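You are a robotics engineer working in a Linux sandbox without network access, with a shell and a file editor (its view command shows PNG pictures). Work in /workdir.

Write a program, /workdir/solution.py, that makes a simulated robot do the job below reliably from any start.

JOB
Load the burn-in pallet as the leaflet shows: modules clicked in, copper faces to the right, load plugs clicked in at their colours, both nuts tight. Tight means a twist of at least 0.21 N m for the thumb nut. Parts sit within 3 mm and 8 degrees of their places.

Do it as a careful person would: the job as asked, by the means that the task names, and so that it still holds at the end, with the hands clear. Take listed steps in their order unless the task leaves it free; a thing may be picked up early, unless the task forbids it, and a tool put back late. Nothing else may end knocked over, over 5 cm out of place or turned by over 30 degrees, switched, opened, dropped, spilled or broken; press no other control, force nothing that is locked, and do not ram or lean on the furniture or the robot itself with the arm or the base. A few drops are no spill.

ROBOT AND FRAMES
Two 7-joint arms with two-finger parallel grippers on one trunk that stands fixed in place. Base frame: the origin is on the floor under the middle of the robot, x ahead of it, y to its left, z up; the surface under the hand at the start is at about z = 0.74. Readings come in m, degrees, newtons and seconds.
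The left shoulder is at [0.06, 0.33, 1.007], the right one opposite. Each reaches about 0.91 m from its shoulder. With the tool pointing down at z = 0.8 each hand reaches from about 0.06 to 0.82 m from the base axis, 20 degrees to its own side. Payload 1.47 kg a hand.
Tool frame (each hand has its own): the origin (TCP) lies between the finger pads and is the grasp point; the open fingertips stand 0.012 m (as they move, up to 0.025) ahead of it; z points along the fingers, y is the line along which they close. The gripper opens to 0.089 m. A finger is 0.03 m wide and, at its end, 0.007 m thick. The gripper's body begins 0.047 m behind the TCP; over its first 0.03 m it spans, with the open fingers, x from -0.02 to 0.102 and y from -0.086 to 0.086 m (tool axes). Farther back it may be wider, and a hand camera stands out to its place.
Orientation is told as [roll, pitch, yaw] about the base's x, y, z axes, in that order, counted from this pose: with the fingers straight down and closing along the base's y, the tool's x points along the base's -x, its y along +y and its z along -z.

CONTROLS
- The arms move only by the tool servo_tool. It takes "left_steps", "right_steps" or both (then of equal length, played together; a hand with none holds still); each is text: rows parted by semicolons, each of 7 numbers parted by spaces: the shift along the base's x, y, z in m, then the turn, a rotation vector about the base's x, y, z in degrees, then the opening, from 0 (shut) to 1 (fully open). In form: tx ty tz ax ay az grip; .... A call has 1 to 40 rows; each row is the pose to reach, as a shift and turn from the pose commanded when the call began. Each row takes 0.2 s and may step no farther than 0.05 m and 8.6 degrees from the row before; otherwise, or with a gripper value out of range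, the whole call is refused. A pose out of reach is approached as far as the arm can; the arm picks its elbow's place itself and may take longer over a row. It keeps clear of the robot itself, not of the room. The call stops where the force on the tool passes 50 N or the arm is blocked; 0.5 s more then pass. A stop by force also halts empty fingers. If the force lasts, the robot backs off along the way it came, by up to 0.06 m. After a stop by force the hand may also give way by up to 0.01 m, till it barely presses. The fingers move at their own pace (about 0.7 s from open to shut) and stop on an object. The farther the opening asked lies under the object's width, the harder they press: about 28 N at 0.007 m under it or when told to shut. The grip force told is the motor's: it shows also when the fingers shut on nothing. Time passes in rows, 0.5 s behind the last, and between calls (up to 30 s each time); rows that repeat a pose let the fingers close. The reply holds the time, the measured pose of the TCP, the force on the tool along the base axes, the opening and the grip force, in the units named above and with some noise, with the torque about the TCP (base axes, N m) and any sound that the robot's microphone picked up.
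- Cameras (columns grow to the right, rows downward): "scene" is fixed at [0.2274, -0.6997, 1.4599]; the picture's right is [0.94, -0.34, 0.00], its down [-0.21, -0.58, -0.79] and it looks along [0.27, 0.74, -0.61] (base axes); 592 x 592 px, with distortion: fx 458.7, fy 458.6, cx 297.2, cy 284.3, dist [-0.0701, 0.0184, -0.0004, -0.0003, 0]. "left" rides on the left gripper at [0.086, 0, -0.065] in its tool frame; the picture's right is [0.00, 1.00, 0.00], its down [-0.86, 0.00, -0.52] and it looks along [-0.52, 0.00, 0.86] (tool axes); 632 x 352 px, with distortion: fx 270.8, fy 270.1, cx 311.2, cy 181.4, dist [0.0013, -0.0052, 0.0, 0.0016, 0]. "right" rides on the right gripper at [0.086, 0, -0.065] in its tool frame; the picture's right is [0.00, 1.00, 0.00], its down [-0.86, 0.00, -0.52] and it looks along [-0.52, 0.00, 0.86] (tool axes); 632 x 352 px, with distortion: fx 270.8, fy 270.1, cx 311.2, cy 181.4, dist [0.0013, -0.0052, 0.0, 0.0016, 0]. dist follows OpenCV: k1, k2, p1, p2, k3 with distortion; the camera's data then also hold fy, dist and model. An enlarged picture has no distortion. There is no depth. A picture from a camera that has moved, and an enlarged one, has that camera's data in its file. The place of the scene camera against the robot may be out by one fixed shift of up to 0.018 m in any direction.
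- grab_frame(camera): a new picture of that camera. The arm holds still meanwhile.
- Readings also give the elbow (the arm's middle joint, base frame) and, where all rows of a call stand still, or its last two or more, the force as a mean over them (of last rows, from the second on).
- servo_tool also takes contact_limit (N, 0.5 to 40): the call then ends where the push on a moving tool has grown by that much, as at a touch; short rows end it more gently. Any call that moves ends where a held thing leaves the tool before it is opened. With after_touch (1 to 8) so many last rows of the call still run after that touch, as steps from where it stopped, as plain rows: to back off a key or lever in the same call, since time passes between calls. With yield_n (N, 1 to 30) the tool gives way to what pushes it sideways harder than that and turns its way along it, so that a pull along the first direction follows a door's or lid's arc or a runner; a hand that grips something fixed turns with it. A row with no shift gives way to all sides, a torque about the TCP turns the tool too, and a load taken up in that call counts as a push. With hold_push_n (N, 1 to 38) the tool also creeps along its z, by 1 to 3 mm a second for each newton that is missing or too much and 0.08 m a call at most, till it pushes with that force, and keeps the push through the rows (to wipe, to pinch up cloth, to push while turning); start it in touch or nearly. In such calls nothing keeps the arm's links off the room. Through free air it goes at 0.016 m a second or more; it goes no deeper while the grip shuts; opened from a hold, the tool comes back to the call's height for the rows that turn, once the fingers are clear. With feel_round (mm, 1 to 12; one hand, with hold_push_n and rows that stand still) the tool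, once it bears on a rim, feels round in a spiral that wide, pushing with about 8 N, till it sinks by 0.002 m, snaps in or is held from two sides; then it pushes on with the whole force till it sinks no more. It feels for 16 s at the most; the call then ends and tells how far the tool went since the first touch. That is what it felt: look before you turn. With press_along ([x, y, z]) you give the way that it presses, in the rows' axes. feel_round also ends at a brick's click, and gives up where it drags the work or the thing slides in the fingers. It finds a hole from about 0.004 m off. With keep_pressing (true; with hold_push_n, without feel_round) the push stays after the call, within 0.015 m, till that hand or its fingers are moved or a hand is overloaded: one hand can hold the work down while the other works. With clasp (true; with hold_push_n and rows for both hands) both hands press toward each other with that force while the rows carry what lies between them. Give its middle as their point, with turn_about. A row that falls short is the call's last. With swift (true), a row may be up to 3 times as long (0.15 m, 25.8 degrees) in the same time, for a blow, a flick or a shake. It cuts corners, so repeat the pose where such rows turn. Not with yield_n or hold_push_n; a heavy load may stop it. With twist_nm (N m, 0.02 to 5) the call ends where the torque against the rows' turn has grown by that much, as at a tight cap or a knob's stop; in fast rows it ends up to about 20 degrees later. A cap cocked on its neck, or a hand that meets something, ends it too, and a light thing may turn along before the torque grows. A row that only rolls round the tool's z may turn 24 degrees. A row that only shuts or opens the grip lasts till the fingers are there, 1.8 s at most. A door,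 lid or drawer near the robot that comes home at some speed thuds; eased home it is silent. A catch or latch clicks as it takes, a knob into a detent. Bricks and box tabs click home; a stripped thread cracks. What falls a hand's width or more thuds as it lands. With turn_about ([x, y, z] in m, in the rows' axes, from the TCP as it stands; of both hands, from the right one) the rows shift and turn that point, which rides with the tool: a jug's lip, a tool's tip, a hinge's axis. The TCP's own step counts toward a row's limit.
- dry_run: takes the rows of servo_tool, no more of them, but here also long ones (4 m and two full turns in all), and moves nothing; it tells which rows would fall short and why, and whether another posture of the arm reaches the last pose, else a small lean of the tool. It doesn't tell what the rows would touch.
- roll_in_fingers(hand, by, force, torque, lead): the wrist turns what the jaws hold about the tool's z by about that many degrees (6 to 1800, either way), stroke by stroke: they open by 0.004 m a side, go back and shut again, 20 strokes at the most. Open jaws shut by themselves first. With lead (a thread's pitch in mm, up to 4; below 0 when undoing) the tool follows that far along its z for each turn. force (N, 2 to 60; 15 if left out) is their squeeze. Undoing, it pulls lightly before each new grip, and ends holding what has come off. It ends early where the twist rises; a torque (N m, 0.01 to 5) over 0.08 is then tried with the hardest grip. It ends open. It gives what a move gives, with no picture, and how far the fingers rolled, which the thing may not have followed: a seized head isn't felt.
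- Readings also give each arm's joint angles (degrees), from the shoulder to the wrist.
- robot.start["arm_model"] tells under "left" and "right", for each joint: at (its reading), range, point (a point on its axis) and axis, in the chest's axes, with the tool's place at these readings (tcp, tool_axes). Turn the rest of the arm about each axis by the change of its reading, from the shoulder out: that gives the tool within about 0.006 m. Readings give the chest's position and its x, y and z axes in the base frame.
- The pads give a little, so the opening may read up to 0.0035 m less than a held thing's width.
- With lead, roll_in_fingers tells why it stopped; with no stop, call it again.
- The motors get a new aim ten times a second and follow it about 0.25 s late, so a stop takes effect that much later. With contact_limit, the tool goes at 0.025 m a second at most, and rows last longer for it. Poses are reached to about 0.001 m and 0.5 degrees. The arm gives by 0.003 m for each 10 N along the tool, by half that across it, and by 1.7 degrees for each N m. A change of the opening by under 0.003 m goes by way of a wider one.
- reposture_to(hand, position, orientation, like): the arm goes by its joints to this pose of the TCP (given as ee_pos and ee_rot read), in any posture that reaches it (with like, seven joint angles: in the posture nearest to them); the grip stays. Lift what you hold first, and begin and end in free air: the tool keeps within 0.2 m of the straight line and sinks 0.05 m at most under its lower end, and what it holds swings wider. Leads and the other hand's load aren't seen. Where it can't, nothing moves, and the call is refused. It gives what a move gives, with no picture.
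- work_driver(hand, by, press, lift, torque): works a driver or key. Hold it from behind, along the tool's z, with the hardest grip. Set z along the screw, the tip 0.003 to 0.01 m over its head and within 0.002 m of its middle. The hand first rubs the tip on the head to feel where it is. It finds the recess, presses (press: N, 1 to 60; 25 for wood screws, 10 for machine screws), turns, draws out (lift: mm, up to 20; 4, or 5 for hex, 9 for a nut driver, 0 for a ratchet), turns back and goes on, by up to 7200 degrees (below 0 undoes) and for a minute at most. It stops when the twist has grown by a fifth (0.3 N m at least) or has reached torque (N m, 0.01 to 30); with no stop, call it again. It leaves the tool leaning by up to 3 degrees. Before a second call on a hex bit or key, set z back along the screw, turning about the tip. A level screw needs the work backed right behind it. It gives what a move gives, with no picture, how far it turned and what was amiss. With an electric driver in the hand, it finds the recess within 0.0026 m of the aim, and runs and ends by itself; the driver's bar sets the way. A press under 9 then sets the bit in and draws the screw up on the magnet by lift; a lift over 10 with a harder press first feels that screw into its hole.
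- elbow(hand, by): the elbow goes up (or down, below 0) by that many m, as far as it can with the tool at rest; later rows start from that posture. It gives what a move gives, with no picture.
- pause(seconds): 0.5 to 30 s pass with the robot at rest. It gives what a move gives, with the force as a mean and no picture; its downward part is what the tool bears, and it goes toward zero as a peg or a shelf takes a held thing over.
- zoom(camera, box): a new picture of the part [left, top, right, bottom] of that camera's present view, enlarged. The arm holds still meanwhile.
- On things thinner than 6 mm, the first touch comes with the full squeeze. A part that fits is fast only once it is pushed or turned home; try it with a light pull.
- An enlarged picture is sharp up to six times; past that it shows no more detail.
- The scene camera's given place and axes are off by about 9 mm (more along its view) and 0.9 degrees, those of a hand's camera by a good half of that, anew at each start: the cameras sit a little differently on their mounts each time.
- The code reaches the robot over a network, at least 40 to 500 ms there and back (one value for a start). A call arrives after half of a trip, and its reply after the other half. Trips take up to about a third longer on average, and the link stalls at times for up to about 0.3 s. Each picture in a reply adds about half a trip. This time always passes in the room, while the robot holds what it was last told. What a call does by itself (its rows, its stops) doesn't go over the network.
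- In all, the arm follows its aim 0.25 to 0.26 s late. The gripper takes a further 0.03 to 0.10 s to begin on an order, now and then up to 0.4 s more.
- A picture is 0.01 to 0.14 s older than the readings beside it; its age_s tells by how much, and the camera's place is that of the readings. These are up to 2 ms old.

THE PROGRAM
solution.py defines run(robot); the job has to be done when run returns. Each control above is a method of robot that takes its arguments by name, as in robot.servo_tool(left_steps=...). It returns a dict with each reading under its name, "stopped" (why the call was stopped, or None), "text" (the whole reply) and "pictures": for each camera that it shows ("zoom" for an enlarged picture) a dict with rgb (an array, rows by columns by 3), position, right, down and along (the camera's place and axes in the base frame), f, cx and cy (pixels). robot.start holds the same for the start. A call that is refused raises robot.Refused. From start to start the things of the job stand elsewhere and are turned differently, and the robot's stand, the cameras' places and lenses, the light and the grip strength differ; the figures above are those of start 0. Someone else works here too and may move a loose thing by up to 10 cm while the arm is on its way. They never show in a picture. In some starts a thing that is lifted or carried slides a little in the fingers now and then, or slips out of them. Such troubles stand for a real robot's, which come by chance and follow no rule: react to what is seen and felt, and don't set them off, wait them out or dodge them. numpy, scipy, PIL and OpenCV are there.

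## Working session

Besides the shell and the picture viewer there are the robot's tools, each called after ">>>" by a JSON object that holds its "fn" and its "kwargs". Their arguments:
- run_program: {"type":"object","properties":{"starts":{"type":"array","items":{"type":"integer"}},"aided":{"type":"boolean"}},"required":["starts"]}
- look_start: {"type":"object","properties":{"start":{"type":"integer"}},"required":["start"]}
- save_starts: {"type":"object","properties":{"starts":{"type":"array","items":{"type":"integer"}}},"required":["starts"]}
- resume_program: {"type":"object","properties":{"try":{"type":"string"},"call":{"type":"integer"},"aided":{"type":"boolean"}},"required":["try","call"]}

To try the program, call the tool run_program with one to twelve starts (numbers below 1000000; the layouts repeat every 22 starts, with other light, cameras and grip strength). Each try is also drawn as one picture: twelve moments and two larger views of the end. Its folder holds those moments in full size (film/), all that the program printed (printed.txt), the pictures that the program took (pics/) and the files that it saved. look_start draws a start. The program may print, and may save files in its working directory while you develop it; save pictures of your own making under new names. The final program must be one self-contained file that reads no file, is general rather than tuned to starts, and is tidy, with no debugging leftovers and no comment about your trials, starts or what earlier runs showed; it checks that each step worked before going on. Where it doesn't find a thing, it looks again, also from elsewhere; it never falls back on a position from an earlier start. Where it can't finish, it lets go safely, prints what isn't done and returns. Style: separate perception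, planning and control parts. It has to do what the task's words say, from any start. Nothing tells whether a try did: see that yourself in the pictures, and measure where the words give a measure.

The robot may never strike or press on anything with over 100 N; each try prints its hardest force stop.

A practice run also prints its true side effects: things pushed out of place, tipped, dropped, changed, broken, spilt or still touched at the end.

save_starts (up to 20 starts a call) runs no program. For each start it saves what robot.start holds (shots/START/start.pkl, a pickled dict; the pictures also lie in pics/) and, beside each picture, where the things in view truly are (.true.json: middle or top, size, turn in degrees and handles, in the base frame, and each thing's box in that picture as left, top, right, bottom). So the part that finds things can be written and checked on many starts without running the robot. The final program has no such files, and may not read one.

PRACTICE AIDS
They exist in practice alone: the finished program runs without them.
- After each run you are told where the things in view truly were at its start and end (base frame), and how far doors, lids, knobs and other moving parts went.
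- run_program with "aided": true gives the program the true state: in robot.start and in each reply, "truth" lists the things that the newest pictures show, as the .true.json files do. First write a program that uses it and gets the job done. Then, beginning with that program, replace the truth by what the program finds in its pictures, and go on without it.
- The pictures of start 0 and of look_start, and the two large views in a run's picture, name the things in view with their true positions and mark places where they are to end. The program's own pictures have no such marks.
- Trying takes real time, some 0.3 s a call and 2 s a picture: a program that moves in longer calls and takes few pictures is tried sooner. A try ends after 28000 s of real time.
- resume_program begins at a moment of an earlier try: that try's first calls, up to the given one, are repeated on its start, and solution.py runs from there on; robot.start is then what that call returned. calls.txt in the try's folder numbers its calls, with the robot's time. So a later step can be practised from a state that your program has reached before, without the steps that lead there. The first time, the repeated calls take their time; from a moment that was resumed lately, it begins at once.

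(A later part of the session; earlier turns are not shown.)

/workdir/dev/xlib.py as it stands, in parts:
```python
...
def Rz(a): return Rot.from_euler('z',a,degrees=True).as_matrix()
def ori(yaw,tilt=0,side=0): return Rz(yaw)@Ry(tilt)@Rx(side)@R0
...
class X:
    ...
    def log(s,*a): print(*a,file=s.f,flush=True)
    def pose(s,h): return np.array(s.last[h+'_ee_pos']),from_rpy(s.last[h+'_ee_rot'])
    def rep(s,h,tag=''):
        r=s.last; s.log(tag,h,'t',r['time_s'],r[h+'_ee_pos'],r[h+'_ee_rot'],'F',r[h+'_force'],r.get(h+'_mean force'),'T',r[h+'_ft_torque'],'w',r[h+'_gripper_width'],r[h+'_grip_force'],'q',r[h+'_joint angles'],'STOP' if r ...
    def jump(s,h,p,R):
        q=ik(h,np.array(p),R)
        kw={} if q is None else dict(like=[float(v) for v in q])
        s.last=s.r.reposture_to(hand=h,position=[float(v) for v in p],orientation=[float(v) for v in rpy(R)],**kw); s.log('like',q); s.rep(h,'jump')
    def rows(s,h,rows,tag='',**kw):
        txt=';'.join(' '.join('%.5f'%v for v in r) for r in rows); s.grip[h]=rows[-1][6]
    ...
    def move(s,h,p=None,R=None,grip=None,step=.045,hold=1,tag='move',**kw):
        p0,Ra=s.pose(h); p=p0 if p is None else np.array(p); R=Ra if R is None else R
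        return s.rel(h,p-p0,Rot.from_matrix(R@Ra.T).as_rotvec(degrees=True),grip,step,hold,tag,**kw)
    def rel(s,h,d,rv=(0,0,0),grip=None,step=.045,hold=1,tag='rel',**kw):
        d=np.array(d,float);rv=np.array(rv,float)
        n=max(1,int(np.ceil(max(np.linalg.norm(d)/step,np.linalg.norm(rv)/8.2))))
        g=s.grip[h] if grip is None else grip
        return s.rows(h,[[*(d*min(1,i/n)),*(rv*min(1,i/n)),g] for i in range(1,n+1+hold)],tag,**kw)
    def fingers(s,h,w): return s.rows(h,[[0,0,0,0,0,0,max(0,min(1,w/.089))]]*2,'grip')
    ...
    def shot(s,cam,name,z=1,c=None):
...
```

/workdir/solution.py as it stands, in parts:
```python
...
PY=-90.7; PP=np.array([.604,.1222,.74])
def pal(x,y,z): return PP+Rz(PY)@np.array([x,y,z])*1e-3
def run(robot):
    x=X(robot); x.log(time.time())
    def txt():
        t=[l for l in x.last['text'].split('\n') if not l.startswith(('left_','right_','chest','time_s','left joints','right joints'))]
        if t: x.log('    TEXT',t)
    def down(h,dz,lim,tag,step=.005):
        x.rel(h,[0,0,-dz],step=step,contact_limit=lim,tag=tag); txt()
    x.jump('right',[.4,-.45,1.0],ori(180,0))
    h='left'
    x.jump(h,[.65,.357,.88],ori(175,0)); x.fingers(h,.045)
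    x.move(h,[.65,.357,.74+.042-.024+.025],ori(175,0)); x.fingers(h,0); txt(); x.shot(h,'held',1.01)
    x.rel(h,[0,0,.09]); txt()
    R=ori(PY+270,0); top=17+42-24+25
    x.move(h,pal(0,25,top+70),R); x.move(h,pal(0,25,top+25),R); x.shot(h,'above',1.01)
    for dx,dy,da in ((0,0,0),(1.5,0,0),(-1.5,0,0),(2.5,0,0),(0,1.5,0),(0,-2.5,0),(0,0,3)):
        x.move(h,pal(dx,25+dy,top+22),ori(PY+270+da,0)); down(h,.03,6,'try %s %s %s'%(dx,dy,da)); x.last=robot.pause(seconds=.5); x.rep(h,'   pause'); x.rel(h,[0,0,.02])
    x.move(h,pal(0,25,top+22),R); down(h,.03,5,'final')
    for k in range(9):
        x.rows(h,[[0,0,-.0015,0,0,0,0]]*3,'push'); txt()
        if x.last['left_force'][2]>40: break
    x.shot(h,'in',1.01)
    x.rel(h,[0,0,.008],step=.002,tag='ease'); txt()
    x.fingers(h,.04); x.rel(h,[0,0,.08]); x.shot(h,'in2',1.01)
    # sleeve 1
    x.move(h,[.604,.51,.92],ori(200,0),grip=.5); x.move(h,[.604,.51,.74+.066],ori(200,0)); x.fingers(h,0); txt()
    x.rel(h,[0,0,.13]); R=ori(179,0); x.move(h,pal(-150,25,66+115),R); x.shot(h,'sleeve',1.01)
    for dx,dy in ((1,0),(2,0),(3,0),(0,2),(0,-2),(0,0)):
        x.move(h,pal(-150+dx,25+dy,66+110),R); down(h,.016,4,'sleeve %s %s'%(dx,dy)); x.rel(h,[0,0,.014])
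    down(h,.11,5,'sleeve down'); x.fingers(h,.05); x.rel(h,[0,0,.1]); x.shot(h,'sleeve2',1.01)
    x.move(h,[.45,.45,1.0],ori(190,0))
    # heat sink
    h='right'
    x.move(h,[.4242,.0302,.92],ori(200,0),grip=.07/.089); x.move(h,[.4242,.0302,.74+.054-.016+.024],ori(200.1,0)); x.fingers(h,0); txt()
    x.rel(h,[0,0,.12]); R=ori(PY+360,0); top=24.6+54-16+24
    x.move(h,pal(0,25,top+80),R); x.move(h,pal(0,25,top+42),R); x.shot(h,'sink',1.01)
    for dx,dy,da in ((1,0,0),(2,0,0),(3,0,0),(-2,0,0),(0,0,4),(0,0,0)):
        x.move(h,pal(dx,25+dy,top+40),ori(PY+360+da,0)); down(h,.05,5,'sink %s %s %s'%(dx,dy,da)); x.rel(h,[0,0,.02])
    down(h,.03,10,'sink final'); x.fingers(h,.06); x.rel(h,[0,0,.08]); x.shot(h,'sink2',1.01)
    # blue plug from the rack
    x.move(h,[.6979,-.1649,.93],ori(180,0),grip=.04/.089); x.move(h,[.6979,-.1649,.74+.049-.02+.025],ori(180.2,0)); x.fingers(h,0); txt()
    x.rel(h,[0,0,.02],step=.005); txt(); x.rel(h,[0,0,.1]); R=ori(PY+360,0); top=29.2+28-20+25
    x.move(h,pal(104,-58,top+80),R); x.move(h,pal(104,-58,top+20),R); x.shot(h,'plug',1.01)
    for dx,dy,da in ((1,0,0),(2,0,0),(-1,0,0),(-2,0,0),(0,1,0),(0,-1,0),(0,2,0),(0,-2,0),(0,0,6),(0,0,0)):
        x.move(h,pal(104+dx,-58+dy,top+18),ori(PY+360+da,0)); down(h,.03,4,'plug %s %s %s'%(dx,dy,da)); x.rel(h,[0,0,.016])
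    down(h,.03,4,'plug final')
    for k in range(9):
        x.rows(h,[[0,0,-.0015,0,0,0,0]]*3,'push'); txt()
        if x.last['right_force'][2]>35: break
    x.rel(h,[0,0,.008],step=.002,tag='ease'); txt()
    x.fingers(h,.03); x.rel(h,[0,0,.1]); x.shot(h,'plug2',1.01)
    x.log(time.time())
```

```bash
cd /workdir; cut -c1-260 runs/006_start22/log.txt | sed -e "s/'q' \[[^]]*\]//; s/ q \[[^]]*\]//" | head -70
```

```text
1797881674.8681185
like [-21.1806 -22.3589   1.5177 133.4763   0.6189  68.8767 -20.    ]
jump right t 3.3 [0.3997, -0.4501, 0.9998] [0.1, 0.2, 179.8] F [0.3, 0.6, 0.4] None T [0.01, 0.02, 0.0] w 0.0887 0.0   {}
like [-1.7132 27.7448 -1.0955 94.1402  0.6006 58.1207 -8.    ]
jump left t 6.7 [0.6504, 0.3573, 0.8802] [0.1, 0.0, 175.1] F [0.3, -0.2, 0.1] None T [-0.03, 0.03, 0.02] w 0.0886 0.2   {}
grip left t 8.1 [0.6503, 0.3571, 0.8803] [0.0, 0.0, 175.0] F [0.5, -0.3, 0.1] [-0.13, 0.06, -0.06] T [0.0, 0.03, 0.03] w 0.0454 0.0   {}
move left t 9.6 [0.6494, 0.3581, 0.782] [0.0, 0.0, 175.1] F [0.6, -0.2, -0.1] None T [0.01, 0.04, 0.0] w 0.0454 0.1   {}
grip left t 11.2 [0.6495, 0.358, 0.7824] [0.0, 0.0, 175.0] F [-0.5, 0.1, 0.0] [0.26, 0.01, 0.34] T [0.02, 0.0, -0.03] w 0.02 28.7   {}
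rel left t 12.7 [0.6512, 0.3583, 0.8727] [0.0, 0.1, 175.1] F [-0.3, -0.9, -1.3] None T [0.01, 0.0, -0.03] w 0.02 27.8   {}
move left t 14.7 [0.6325, 0.1322, 0.8719] [-1.0, 0.3, -179.7] F [1.2, 13.0, 2.1] None T [0.22, 0.23, 0.15] w 0.02 27.5   {}
move left t 15.9 [0.6322, 0.1321, 0.8714] [0.1, 1.3, 179.9] F [-0.1, 6.2, 5.1] None T [0.03, 0.02, 0.09] w 0.02 28.4 STOP stopped in row 3 (left hand): the force on the tool passed its limit at 79 N (the readings are
move left t 17.3 [0.6339, 0.1319, 0.8713] [-0.1, 1.5, -179.8] F [-3.9, 2.2, 2.8] None T [-0.01, 0.06, -0.01] w 0.02 27.5 STOP stopped in row 3 (left hand): the force on the tool passed its limit at 56 N (the readings
try 0 0 0 left t 18.4 [0.6341, 0.132, 0.8714] [0.0, 1.6, -179.8] F [-0.4, 1.7, 0.8] None T [0.05, 0.0, 0.03] w 0.02 27.1 STOP stopped in row 2 (left hand): the force on the tool changed by as much as was asked; the c
    TEXT ['stops so far: 2, the hardest at 79 N', "stopped in row 2 (left hand): the force on the tool changed by as much as was asked; the commanded pose now lies on the row's line, as far along as the tool got"]
   pause left t 19.6 [0.6342, 0.1319, 0.8714] [-0.1, 1.6, -179.9] F [-2.2, 1.9, 1.7] [-1.22, 2.01, 0.89] T [0.05, 0.01, 0.01] w 0.02 28.3   {'stops so far': '2, the hardest at 79 N'}
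rel left t 20.7 [0.6353, 0.1307, 0.8911] [0.1, 1.7, -179.9] F [-1.1, 0.4, -0.3] None T [0.02, 0.02, 0.02] w 0.02 27.9   {'stops so far': '2, the hardest at 79 N'}
move left t 21.9 [0.6411, 0.1239, 0.8744] [0.5, 2.4, 179.8] F [1.4, 0.3, -0.7] None T [-0.01, -0.01, -0.01] w 0.02 27.9 STOP stopped in row 3 (left hand): the force on the tool passed its limit at 50 N (the readings 
try 1.5 0 0 left t 23.1 [0.6415, 0.1238, 0.8744] [0.5, 2.4, 179.8] F [-0.1, -0.1, 0.3] None T [0.01, 0.03, 0.01] w 0.02 28.1 STOP stopped in row 3 (left hand): the force on the tool changed by as much as was asked; t
    TEXT ['stops so far: 3, the hardest at 79 N', "stopped in row 3 (left hand): the force on the tool changed by as much as was asked; the commanded pose now lies on the row's line, as far along as the tool got"]
   pause left t 24.3 [0.6406, 0.1234, 0.8743] [0.5, 2.5, 179.8] F [0.2, 0.5, 0.8] [-0.1, 0.32, -0.09] T [0.04, 0.01, 0.0] w 0.02 27.8   {'stops so far': '3, the hardest at 79 N'}
rel left t 25.4 [0.6407, 0.1231, 0.8936] [0.5, 2.5, 179.8] F [-0.4, -0.3, -1.1] None T [-0.01, -0.01, -0.02] w 0.02 28.0   {'stops so far': '3, the hardest at 79 N'}
move left t 26.7 [0.64, 0.121, 0.8527] [0.4, 2.1, 179.4] F [0.4, 0.3, -1.4] None T [0.0, 0.02, 0.02] w 0.0196 27.4 STOP stopped in row 3 (left hand): the force on the tool passed its limit at 50 N (the readings are f
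try -1.5 0 0 left t 28.0 [0.6402, 0.121, 0.851] [0.4, 2.1, 179.4] F [-0.4, 0.6, -0.5] None T [0.0, -0.01, 0.01] w 0.0196 27.7 STOP stopped in row 3 (left hand): the force on the tool changed by as much as was asked; 
    TEXT ['stops so far: 4, the hardest at 79 N', "stopped in row 3 (left hand): the force on the tool changed by as much as was asked; the commanded pose now lies on the row's line, as far along as the tool got"]
   pause left t 29.2 [0.6397, 0.1214, 0.851] [0.5, 2.1, 179.3] F [0.0, -0.1, 0.2] [-0.19, 0.05, 0.22] T [0.0, 0.01, -0.01] w 0.0196 27.5   {'stops so far': '4, the hardest at 79 N'}
rel left t 30.3 [0.6406, 0.1215, 0.8713] [0.4, 2.1, 179.4] F [-0.1, 0.5, -1.3] None T [0.05, 0.0, 0.0] w 0.0196 28.0   {'stops so far': '4, the hardest at 79 N'}
move left t 31.6 [0.6363, 0.119, 0.8444] [0.5, 2.3, 179.5] F [-2.9, 3.1, 29.2] None T [0.03, -0.14, -0.01] w 0.0196 28.0   {'stops so far': '4, the hardest at 79 N'}
try 2.5 0 0 left t 32.7 [0.6371, 0.1187, 0.8446] [0.6, 2.5, 179.5] F [0.1, 0.1, 1.7] None T [0.0, -0.05, 0.06] w 0.0196 28.2 STOP stopped in row 2 (left hand): the force on the tool changed by as much as was asked; t
    TEXT ['stops so far: 4, the hardest at 79 N', "stopped in row 2 (left hand): the force on the tool changed by as much as was asked; the commanded pose now lies on the row's line, as far along as the tool got"]
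   pause left t 33.9 [0.6372, 0.1187, 0.8446] [0.6, 2.6, 179.5] F [0.0, 0.2, 2.2] [-0.63, -0.19, 2.4] T [-0.02, -0.02, -0.02] w 0.0196 28.1   {'stops so far': '4, the hardest at 79 N'}
rel left t 35.1 [0.6374, 0.119, 0.8636] [0.5, 2.3, 179.5] F [0.8, 0.1, -1.1] None T [0.02, -0.01, 0.01] w 0.0196 28.2   {'stops so far': '4, the hardest at 79 N'}
move left t 36.1 [0.636, 0.1189, 0.8432] [0.6, 1.7, 179.6] F [-5.6, 2.8, 28.3] None T [0.03, -0.15, -0.01] w 0.0196 27.7   {'stops so far': '4, the hardest at 79 N'}
try 0 1.5 0 left t 37.3 [0.6371, 0.1192, 0.8435] [0.7, 2.1, 179.5] F [-0.5, -1.2, 1.7] None T [0.01, 0.03, 0.03] w 0.0196 28.2 STOP stopped in row 2 (left hand): the force on the tool changed by as much as was asked;
    TEXT ['stops so far: 4, the hardest at 79 N', "stopped in row 2 (left hand): the force on the tool changed by as much as was asked; the commanded pose now lies on the row's line, as far along as the tool got"]
   pause left t 38.5 [0.6371, 0.1192, 0.8435] [0.7, 2.1, 179.5] F [-0.8, -0.2, 1.9] [-0.72, -0.12, 1.02] T [0.0, -0.03, 0.0] w 0.0196 28.5   {'stops so far': '4, the hardest at 79 N'}
rel left t 39.6 [0.6362, 0.1196, 0.8639] [0.6, 2.0, 179.5] F [0.5, -0.2, -1.0] None T [-0.01, 0.01, -0.01] w 0.0196 28.2   {'stops so far': '4, the hardest at 79 N'}
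move left t 40.7 [0.6338, 0.1198, 0.8423] [0.5, 1.9, 179.6] F [-3.6, 1.3, 26.2] None T [-0.04, -0.2, 0.01] w 0.0196 27.9   {'stops so far': '4, the hardest at 79 N'}
try 0 -2.5 0 left t 41.7 [0.6343, 0.1199, 0.8425] [0.6, 2.1, 179.6] F [-1.1, -0.1, 2.1] None T [0.02, -0.06, 0.02] w 0.0193 27.7 STOP stopped in row 2 (left hand): the force on the tool changed by as much as was aske
    TEXT ['stops so far: 4, the hardest at 79 N', "stopped in row 2 (left hand): the force on the tool changed by as much as was asked; the commanded pose now lies on the row's line, as far along as the tool got"]
   pause left t 42.9 [0.6345, 0.1199, 0.8427] [0.6, 2.1, 179.6] F [-0.8, -1.0, 0.4] [-1.13, -0.32, 1.37] T [-0.04, -0.02, 0.01] w 0.0193 27.4   {'stops so far': '4, the hardest at 79 N'}
rel left t 44.0 [0.6349, 0.1204, 0.862] [0.6, 2.1, 179.6] F [0.6, 0.4, -0.1] None T [-0.01, -0.01, 0.01] w 0.0193 28.5   {'stops so far': '4, the hardest at 79 N'}
move left t 45.0 [0.6336, 0.1202, 0.8418] [0.7, 1.6, -177.7] F [-3.9, 2.3, 24.6] None T [-0.03, -0.22, 0.02] w 0.0193 27.9   {'stops so far': '4, the hardest at 79 N'}
try 0 0 3 left t 46.1 [0.6345, 0.1204, 0.842] [0.7, 1.8, -177.6] F [-0.4, -0.1, 2.8] None T [-0.03, -0.01, 0.0] w 0.0193 28.1 STOP stopped in row 2 (left hand): the force on the tool changed by as much as was asked; 
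    TEXT ['stops so far: 4, the hardest at 79 N', "stopped in row 2 (left hand): the force on the tool changed by as much as was asked; the commanded pose now lies on the row's line, as far along as the tool got"]
   pause left t 47.3 [0.6346, 0.1204, 0.8421] [0.8, 1.7, -177.6] F [-1.0, -0.6, 1.0] [-0.12, -0.19, 1.24] T [-0.02, 0.0, 0.01] w 0.0193 27.5   {'stops so far': '4, the hardest at 79 N'}
rel left t 48.4 [0.6341, 0.1204, 0.8611] [0.8, 1.7, -177.6] F [-0.2, -0.6, -0.7] None T [0.01, 0.0, 0.04] w 0.0193 27.7   {'stops so far': '4, the hardest at 79 N'}
move left t 49.5 [0.6337, 0.1199, 0.8415] [0.6, 1.5, 179.4] F [-6.0, 2.5, 23.7] None T [0.0, -0.24, 0.03] w 0.0193 27.8   {'stops so far': '4, the hardest at 79 N'}
final left t 50.6 [0.6344, 0.1199, 0.8415] [0.7, 2.0, 179.3] F [-0.2, 0.2, 0.4] None T [-0.01, -0.04, -0.01] w 0.0193 27.8 STOP stopped in row 2 (left hand): the force on the tool changed by as much as was asked; the
    TEXT ['stops so far: 4, the hardest at 79 N', "stopped in row 2 (left hand): the force on the tool changed by as much as was asked; the commanded pose now lies on the row's line, as far along as the tool got"]
push left t 51.9 [0.6346, 0.1199, 0.8415] [0.7, 2.1, 179.4] F [-1.1, -0.1, 3.6] [-1.29, 0.16, 3.26] T [0.02, -0.03, 0.03] w 0.0193 27.6   {'stops so far': '4, the hardest at 79 N'}
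    TEXT ['stops so far: 4, the hardest at 79 N']
push left t 53.2 [0.6346, 0.1199, 0.8415] [0.8, 2.2, 179.4] F [0.2, 0.4, 3.1] [-0.31, 0.6, 4.75] T [-0.01, -0.03, 0.02] w 0.0193 27.9   {'stops so far': '4, the hardest at 79 N'}
    TEXT ['stops so far: 4, the hardest at 79 N']
push left t 54.4 [0.6349, 0.1198, 0.8415] [0.8, 2.3, 179.4] F [-3.2, 1.4, 8.6] [-4.03, 1.21, 7.95] T [0.0, -0.05, -0.01] w 0.0193 27.3   {'stops so far': '4, the hardest at 79 N'}
    TEXT ['stops so far: 4, the hardest at 79 N']
push left t 55.7 [0.6355, 0.1196, 0.8418] [0.7, 2.2, 179.5] F [-4.5, 2.2, 9.2] [-3.73, 1.83, 8.76] T [-0.04, -0.11, 0.06] w 0.0193 28.0   {'stops so far': '4, the hardest at 79 N'}
    TEXT ['stops so far: 4, the hardest at 79 N']
push left t 57.0 [0.6357, 0.1195, 0.8418] [0.7, 2.3, 179.4] F [-2.9, 0.7, 11.7] [-3.51, 1.33, 11.14] T [-0.02, -0.1, -0.03] w 0.0193 27.9   {'stops so far': '4, the hardest at 79 N'}
    TEXT ['stops so far: 4, the hardest at 79 N']
push left t 58.3 [0.6359, 0.1194, 0.8418] [0.8, 2.4, 179.4] F [-4.1, 1.8, 12.5] [-4.47, 1.61, 12.89] T [-0.03, -0.1, 0.01] w 0.0193 27.6   {'stops so far': '4, the hardest at 79 N'}
    TEXT ['stops so far: 4, the hardest at 79 N']
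push left t 59.6 [0.6359, 0.1195, 0.8418] [0.8, 2.5, 179.4] F [-6.2, 2.5, 15.0] [-6.48, 2.26, 15.51] T [0.01, -0.11, 0.02] w 0.0193 27.6   {'stops so far': '4, the hardest at 79 N'}
    TEXT ['stops so far: 4, the hardest at 79 N']
push left t 60.9 [0.6362, 0.1193, 0.8417] [0.8, 2.7, 179.5] F [-6.2, 1.9, 17.1] [-6.32, 3.13, 18.24] T [-0.01, -0.12, 0.02] w 0.0193 28.1   {'stops so far': '4, the hardest at 79 N'}
    TEXT ['stops so far: 4, the hardest at 79 N']
push left t 62.1 [0.6367, 0.119, 0.8416] [0.8, 2.8, 179.5] F [-6.8, 2.7, 20.4] [-7.48, 3.57, 19.98] T [-0.04, -0.11, 0.01] w 0.0193 27.6   {'stops so far': '4, the hardest at 79 N'}
    TEXT ['stops so far: 4, the hardest at 79 N']
ease left t 64.0 [0.6368, 0.1189, 0.8417] [0.7, 2.3, 179.4] F [1.8, -0.3, 7.2] None T [-0.04, -0.03, 0.0] w 0.0193 28.3   {'stops so far': '4, the hardest at 79 N'}
    TEXT ['stops so far: 4, the hardest at 79 N']
grip left t 65.8 [0.6367, 0.119, 0.8419] [0.7, 2.3, 179.4] F [-0.7, -0.6, -0.1] [-0.06, -0.03, 0.46] T [-0.02, -0.04, -0.02] w 0.0396 0.0   {'stops so far': '4, the hardest at 79 N'}
```

View /workdir/runs/006_start22/film.png

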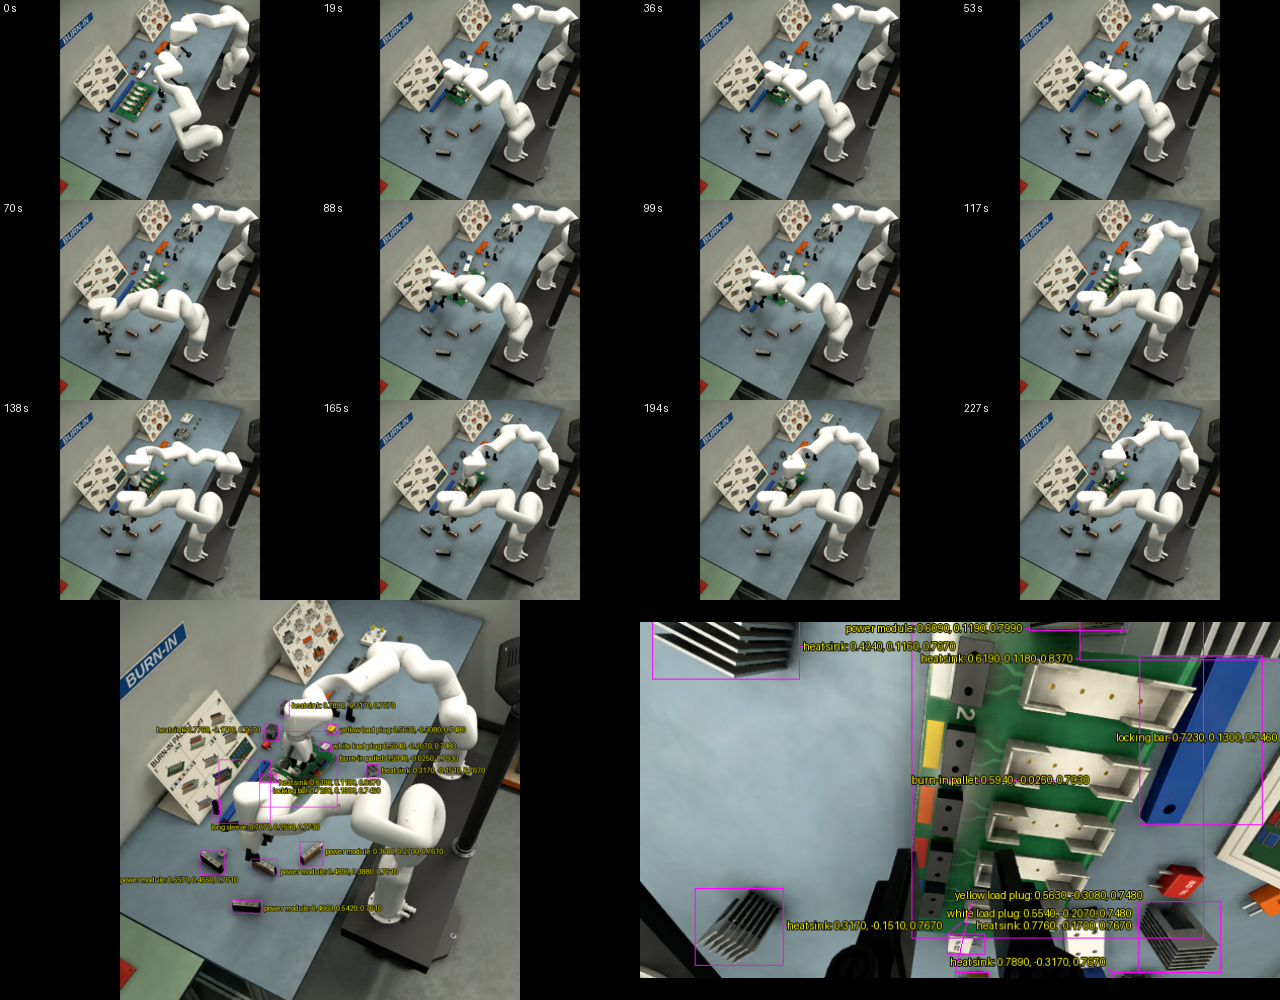

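```bash
cd /workdir; python3 - <<'E'
s=open('dev/xlib.py').read()
a=s.index("    def rep(s,h,tag=''):"); b=s.index("    def jump")
s=s[:a]+'''    def rep(s,h,tag=''):
        r=s.last; p=np.array(r[h+'_ee_pos'])
        if getattr(s,'frame',None): p=s.frame(p)
        extra=[l[:110] for l in r['text'].split('\\n') if not l.startswith(('left_','right_','chest','time_s','left joints','right joints','stops so far'))]
        s.log('%-14s'%tag,h[0],r['time_s'],np.round(p,4 if not getattr(s,'frame',None) else 1),r[h+'_ee_rot'],'F',r.get(h+'_mean force') or r[h+'_force'],'T',r[h+'_ft_torque'],'w',r[h+'_gripper_width'],r[h+'_grip_force'],extra or '')
'''+s[b:]
s=s.replace("s.log('like',q); ","")
open('dev/xlib.py','w').write(s)
s=open('solution.py').read()
s=s.replace("""    def txt():
        t=[l for l in x.last['text'].split('\\n') if not l.startswith(('left_','right_','chest','time_s','left joints','right joints'))]
        if t: x.log('    TEXT',t)
""","""    x.frame=lambda p:Rz(-PY)@(p-PP)*1e3
    def txt(): pass
    def go(h,p,R):
        x.move(h,p,R,tag='go'); x.move(h,p,R,tag='  fix',hold=0)
""")
s=s.replace("x.rel(h,[0,0,.09]); txt()","x.rel(h,[0,0,.135]); txt()").replace("pal(0,25,top+70)","pal(0,25,top+115)").replace("x.rel(h,[0,0,.13]); R=ori(179,0); x.move(h,pal(-150,25,66+115),R)","x.rel(h,[0,0,.14]); R=ori(179,0); x.move(h,pal(-150,25,66+135),R)")
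s=s.replace("x.move(h,pal(dx,25+dy,top+22)","go(h,pal(dx,25+dy,top+22)").replace("x.move(h,pal(0,25,top+22),R); down","go(h,pal(0,25,top+22),R); down").replace("x.move(h,pal(-150+dx,25+dy,66+110),R)","go(h,pal(-150+dx,25+dy,66+112),R)").replace("x.move(h,pal(dx,25+dy,top+40)","go(h,pal(dx,25+dy,top+42)").replace("x.move(h,pal(104+dx,-58+dy,top+18)","go(h,pal(104+dx,-58+dy,top+19)")
s=s.replace("x.rel(h,[0,0,.08]); x.shot(h,'in2'","x.rel(h,[0,0,.11]); x.shot(h,'in2'").replace("x.rel(h,[0,0,.12]); R=ori(PY+360,0)","x.rel(h,[0,0,.135]); R=ori(PY+360,0)").replace("pal(0,25,top+80)","pal(0,25,top+110)").replace("x.rel(h,[0,0,.08]); x.shot(h,'sink2'","x.rel(h,[0,0,.1]); x.shot(h,'sink2'").replace("pal(104,-58,top+80)","pal(104,-58,top+110)").replace("x.rel(h,[0,0,.1]); R=ori(PY+360,0); top=29.2","x.rel(h,[0,0,.11]); R=ori(PY+360,0); top=29.2")
s=s.replace("; x.last=robot.pause(seconds=.5); x.rep(h,'   pause')","").replace("for k in range(9):","for k in range(12):")
s=s.replace("down(h,.11,5,'sleeve down'); x.fingers(h,.05); x.rel(h,[0,0,.1])","down(h,.12,5,'sleeve down'); x.fingers(h,.05); x.rel(h,[0,0,.12])")
open('solution.py','w').write(s)
E
cat solution.py
```

```text
import sys; sys.path.insert(0,'/workdir/dev')
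from xlib import *
PY=-90.7; PP=np.array([.604,.1222,.74])
def pal(x,y,z): return PP+Rz(PY)@np.array([x,y,z])*1e-3
def run(robot):
    x=X(robot); x.log(time.time())
    x.frame=lambda p:Rz(-PY)@(p-PP)*1e3
    def txt(): pass
    def go(h,p,R):
        x.move(h,p,R,tag='go'); x.move(h,p,R,tag='  fix',hold=0)
    def down(h,dz,lim,tag,step=.005):
        x.rel(h,[0,0,-dz],step=step,contact_limit=lim,tag=tag); txt()
    x.jump('right',[.4,-.45,1.0],ori(180,0))
    h='left'
    x.jump(h,[.65,.357,.88],ori(175,0)); x.fingers(h,.045)
    x.move(h,[.65,.357,.74+.042-.024+.025],ori(175,0)); x.fingers(h,0); txt(); x.shot(h,'held',1.01)
    x.rel(h,[0,0,.135]); txt()
    R=ori(PY+270,0); top=17+42-24+25
    x.move(h,pal(0,25,top+115),R); x.move(h,pal(0,25,top+25),R); x.shot(h,'above',1.01)
    for dx,dy,da in ((0,0,0),(1.5,0,0),(-1.5,0,0),(2.5,0,0),(0,1.5,0),(0,-2.5,0),(0,0,3)):
        go(h,pal(dx,25+dy,top+22),ori(PY+270+da,0)); down(h,.03,6,'try %s %s %s'%(dx,dy,da)); x.rel(h,[0,0,.02])
    go(h,pal(0,25,top+22),R); down(h,.03,5,'final')
    for k in range(12):
        x.rows(h,[[0,0,-.0015,0,0,0,0]]*3,'push'); txt()
        if x.last['left_force'][2]>40: break
    x.shot(h,'in',1.01)
    x.rel(h,[0,0,.008],step=.002,tag='ease'); txt()
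    x.fingers(h,.04); x.rel(h,[0,0,.11]); x.shot(h,'in2',1.01)
    # sleeve 1
    x.move(h,[.604,.51,.92],ori(200,0),grip=.5); x.move(h,[.604,.51,.74+.066],ori(200,0)); x.fingers(h,0); txt()
    x.rel(h,[0,0,.14]); R=ori(179,0); x.move(h,pal(-150,25,66+135),R); x.shot(h,'sleeve',1.01)
    for dx,dy in ((1,0),(2,0),(3,0),(0,2),(0,-2),(0,0)):
        go(h,pal(-150+dx,25+dy,66+112),R); down(h,.016,4,'sleeve %s %s'%(dx,dy)); x.rel(h,[0,0,.014])
    down(h,.12,5,'sleeve down'); x.fingers(h,.05); x.rel(h,[0,0,.12]); x.shot(h,'sleeve2',1.01)
    x.move(h,[.45,.45,1.0],ori(190,0))
    # heat sink
    h='right'
    x.move(h,[.4242,.0302,.92],ori(200,0),grip=.07/.089); x.move(h,[.4242,.0302,.74+.054-.016+.024],ori(200.1,0)); x.fingers(h,0); txt()
    x.rel(h,[0,0,.135]); R=ori(PY+360,0); top=24.6+54-16+24
    x.move(h,pal(0,25,top+110),R); x.move(h,pal(0,25,top+42),R); x.shot(h,'sink',1.01)
    for dx,dy,da in ((1,0,0),(2,0,0),(3,0,0),(-2,0,0),(0,0,4),(0,0,0)):
        go(h,pal(dx,25+dy,top+42),ori(PY+360+da,0)); down(h,.05,5,'sink %s %s %s'%(dx,dy,da)); x.rel(h,[0,0,.02])
    down(h,.03,10,'sink final'); x.fingers(h,.06); x.rel(h,[0,0,.1]); x.shot(h,'sink2',1.01)
    # blue plug from the rack
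    x.move(h,[.6979,-.1649,.93],ori(180,0),grip=.04/.089); x.move(h,[.6979,-.1649,.74+.049-.02+.025],ori(180.2,0)); x.fingers(h,0); txt()
    x.rel(h,[0,0,.02],step=.005); txt(); x.rel(h,[0,0,.11]); R=ori(PY+360,0); top=29.2+28-20+25
    x.move(h,pal(104,-58,top+110),R); x.move(h,pal(104,-58,top+20),R); x.shot(h,'plug',1.01)
    for dx,dy,da in ((1,0,0),(2,0,0),(-1,0,0),(-2,0,0),(0,1,0),(0,-1,0),(0,2,0),(0,-2,0),(0,0,6),(0,0,0)):
        go(h,pal(104+dx,-58+dy,top+19),ori(PY+360+da,0)); down(h,.03,4,'plug %s %s %s'%(dx,dy,da)); x.rel(h,[0,0,.016])
    down(h,.03,4,'plug final')
    for k in range(12):
        x.rows(h,[[0,0,-.0015,0,0,0,0]]*3,'push'); txt()
        if x.last['right_force'][2]>35: break
    x.rel(h,[0,0,.008],step=.002,tag='ease'); txt()
    x.fingers(h,.03); x.rel(h,[0,0,.1]); x.shot(h,'plug2',1.01)
    x.log(time.time())
```

>>> {"fn": "run_program", "kwargs": {"starts": [22], "aided": true}}

```text
start 22: the program ran to its end; ended at 245 s after 193 calls; force stops 0; side effects: none; picture: runs/007_start22/film.png
truly, at the start (base frame, m): burn-in pallet middle [0.604, 0.122, 0.793], turned -91.0 degrees; locking bar middle [0.723, 0.13, 0.746], turned -90.0 degrees; heat sink middle [0.424, 0.116, 0.767], turned -30.0 degrees; heat sink middle [0.424, 0.03, 0.767], turned -160.0 degrees; heat sink middle [0.317, -0.151, 0.767], turned 35.0 degrees; heat sink middle [0.789, -0.317, 0.767], turned 173.0 degrees; heat sink middle [0.776, -0.17, 0.767], turned -174.0 degrees; long sleeve middle [0.604, 0.51, 0.773], turned -125.0 degrees; long sleeve middle [0.767, 0.259, 0.773], turned 113.0 degrees; power module middle [0.368, 0.27, 0.761], turned 160.0 degrees; power module middle [0.489, 0.388, 0.761], turned 87.0 degrees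; power module middle [0.466, 0.542, 0.761], turned -68.0 degrees; power module middle [0.65, 0.357, 0.761], turned -95.0 degrees; power module middle [0.657, 0.455, 0.761], turned -101.0 degrees; white load plug middle [0.566, -0.109, 0.748], turned -125.0 degrees; yellow load plug middle [0.563, -0.308, 0.748], turned 82.0 degrees
truly, at the end (base frame, m): burn-in pallet middle [0.604, 0.122, 0.793], turned -91.0 degrees; locking bar middle [0.723, 0.13, 0.746], turned -90.0 degrees; heat sink middle [0.424, 0.116, 0.767], turned -30.0 degrees; heat sink middle [0.631, 0.043, 0.785], turned 124.0 degrees; heat sink middle [0.317, -0.151, 0.767], turned 35.0 degrees; heat sink middle [0.789, -0.317, 0.767], turned 173.0 degrees; heat sink middle [0.776, -0.17, 0.767], turned -174.0 degrees; long sleeve middle [0.554, 0.378, 0.751], turned 125.0 degrees; long sleeve middle [0.767, 0.259, 0.773], turned 113.0 degrees; power module middle [0.368, 0.27, 0.761], turned 160.0 degrees; power module middle [0.489, 0.389, 0.761], turned 88.0 degrees; power module middle [0.466, 0.542, 0.761], turned -68.0 degrees; power module middle [0.629, 0.124, 0.782], turned -91.0 degrees; power module middle [0.657, 0.455, 0.761], turned -101.0 degrees; white load plug middle [0.566, -0.109, 0.748], turned -125.0 degrees; yellow load plug middle [0.563, -0.308, 0.748], turned 82.0 degrees
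```

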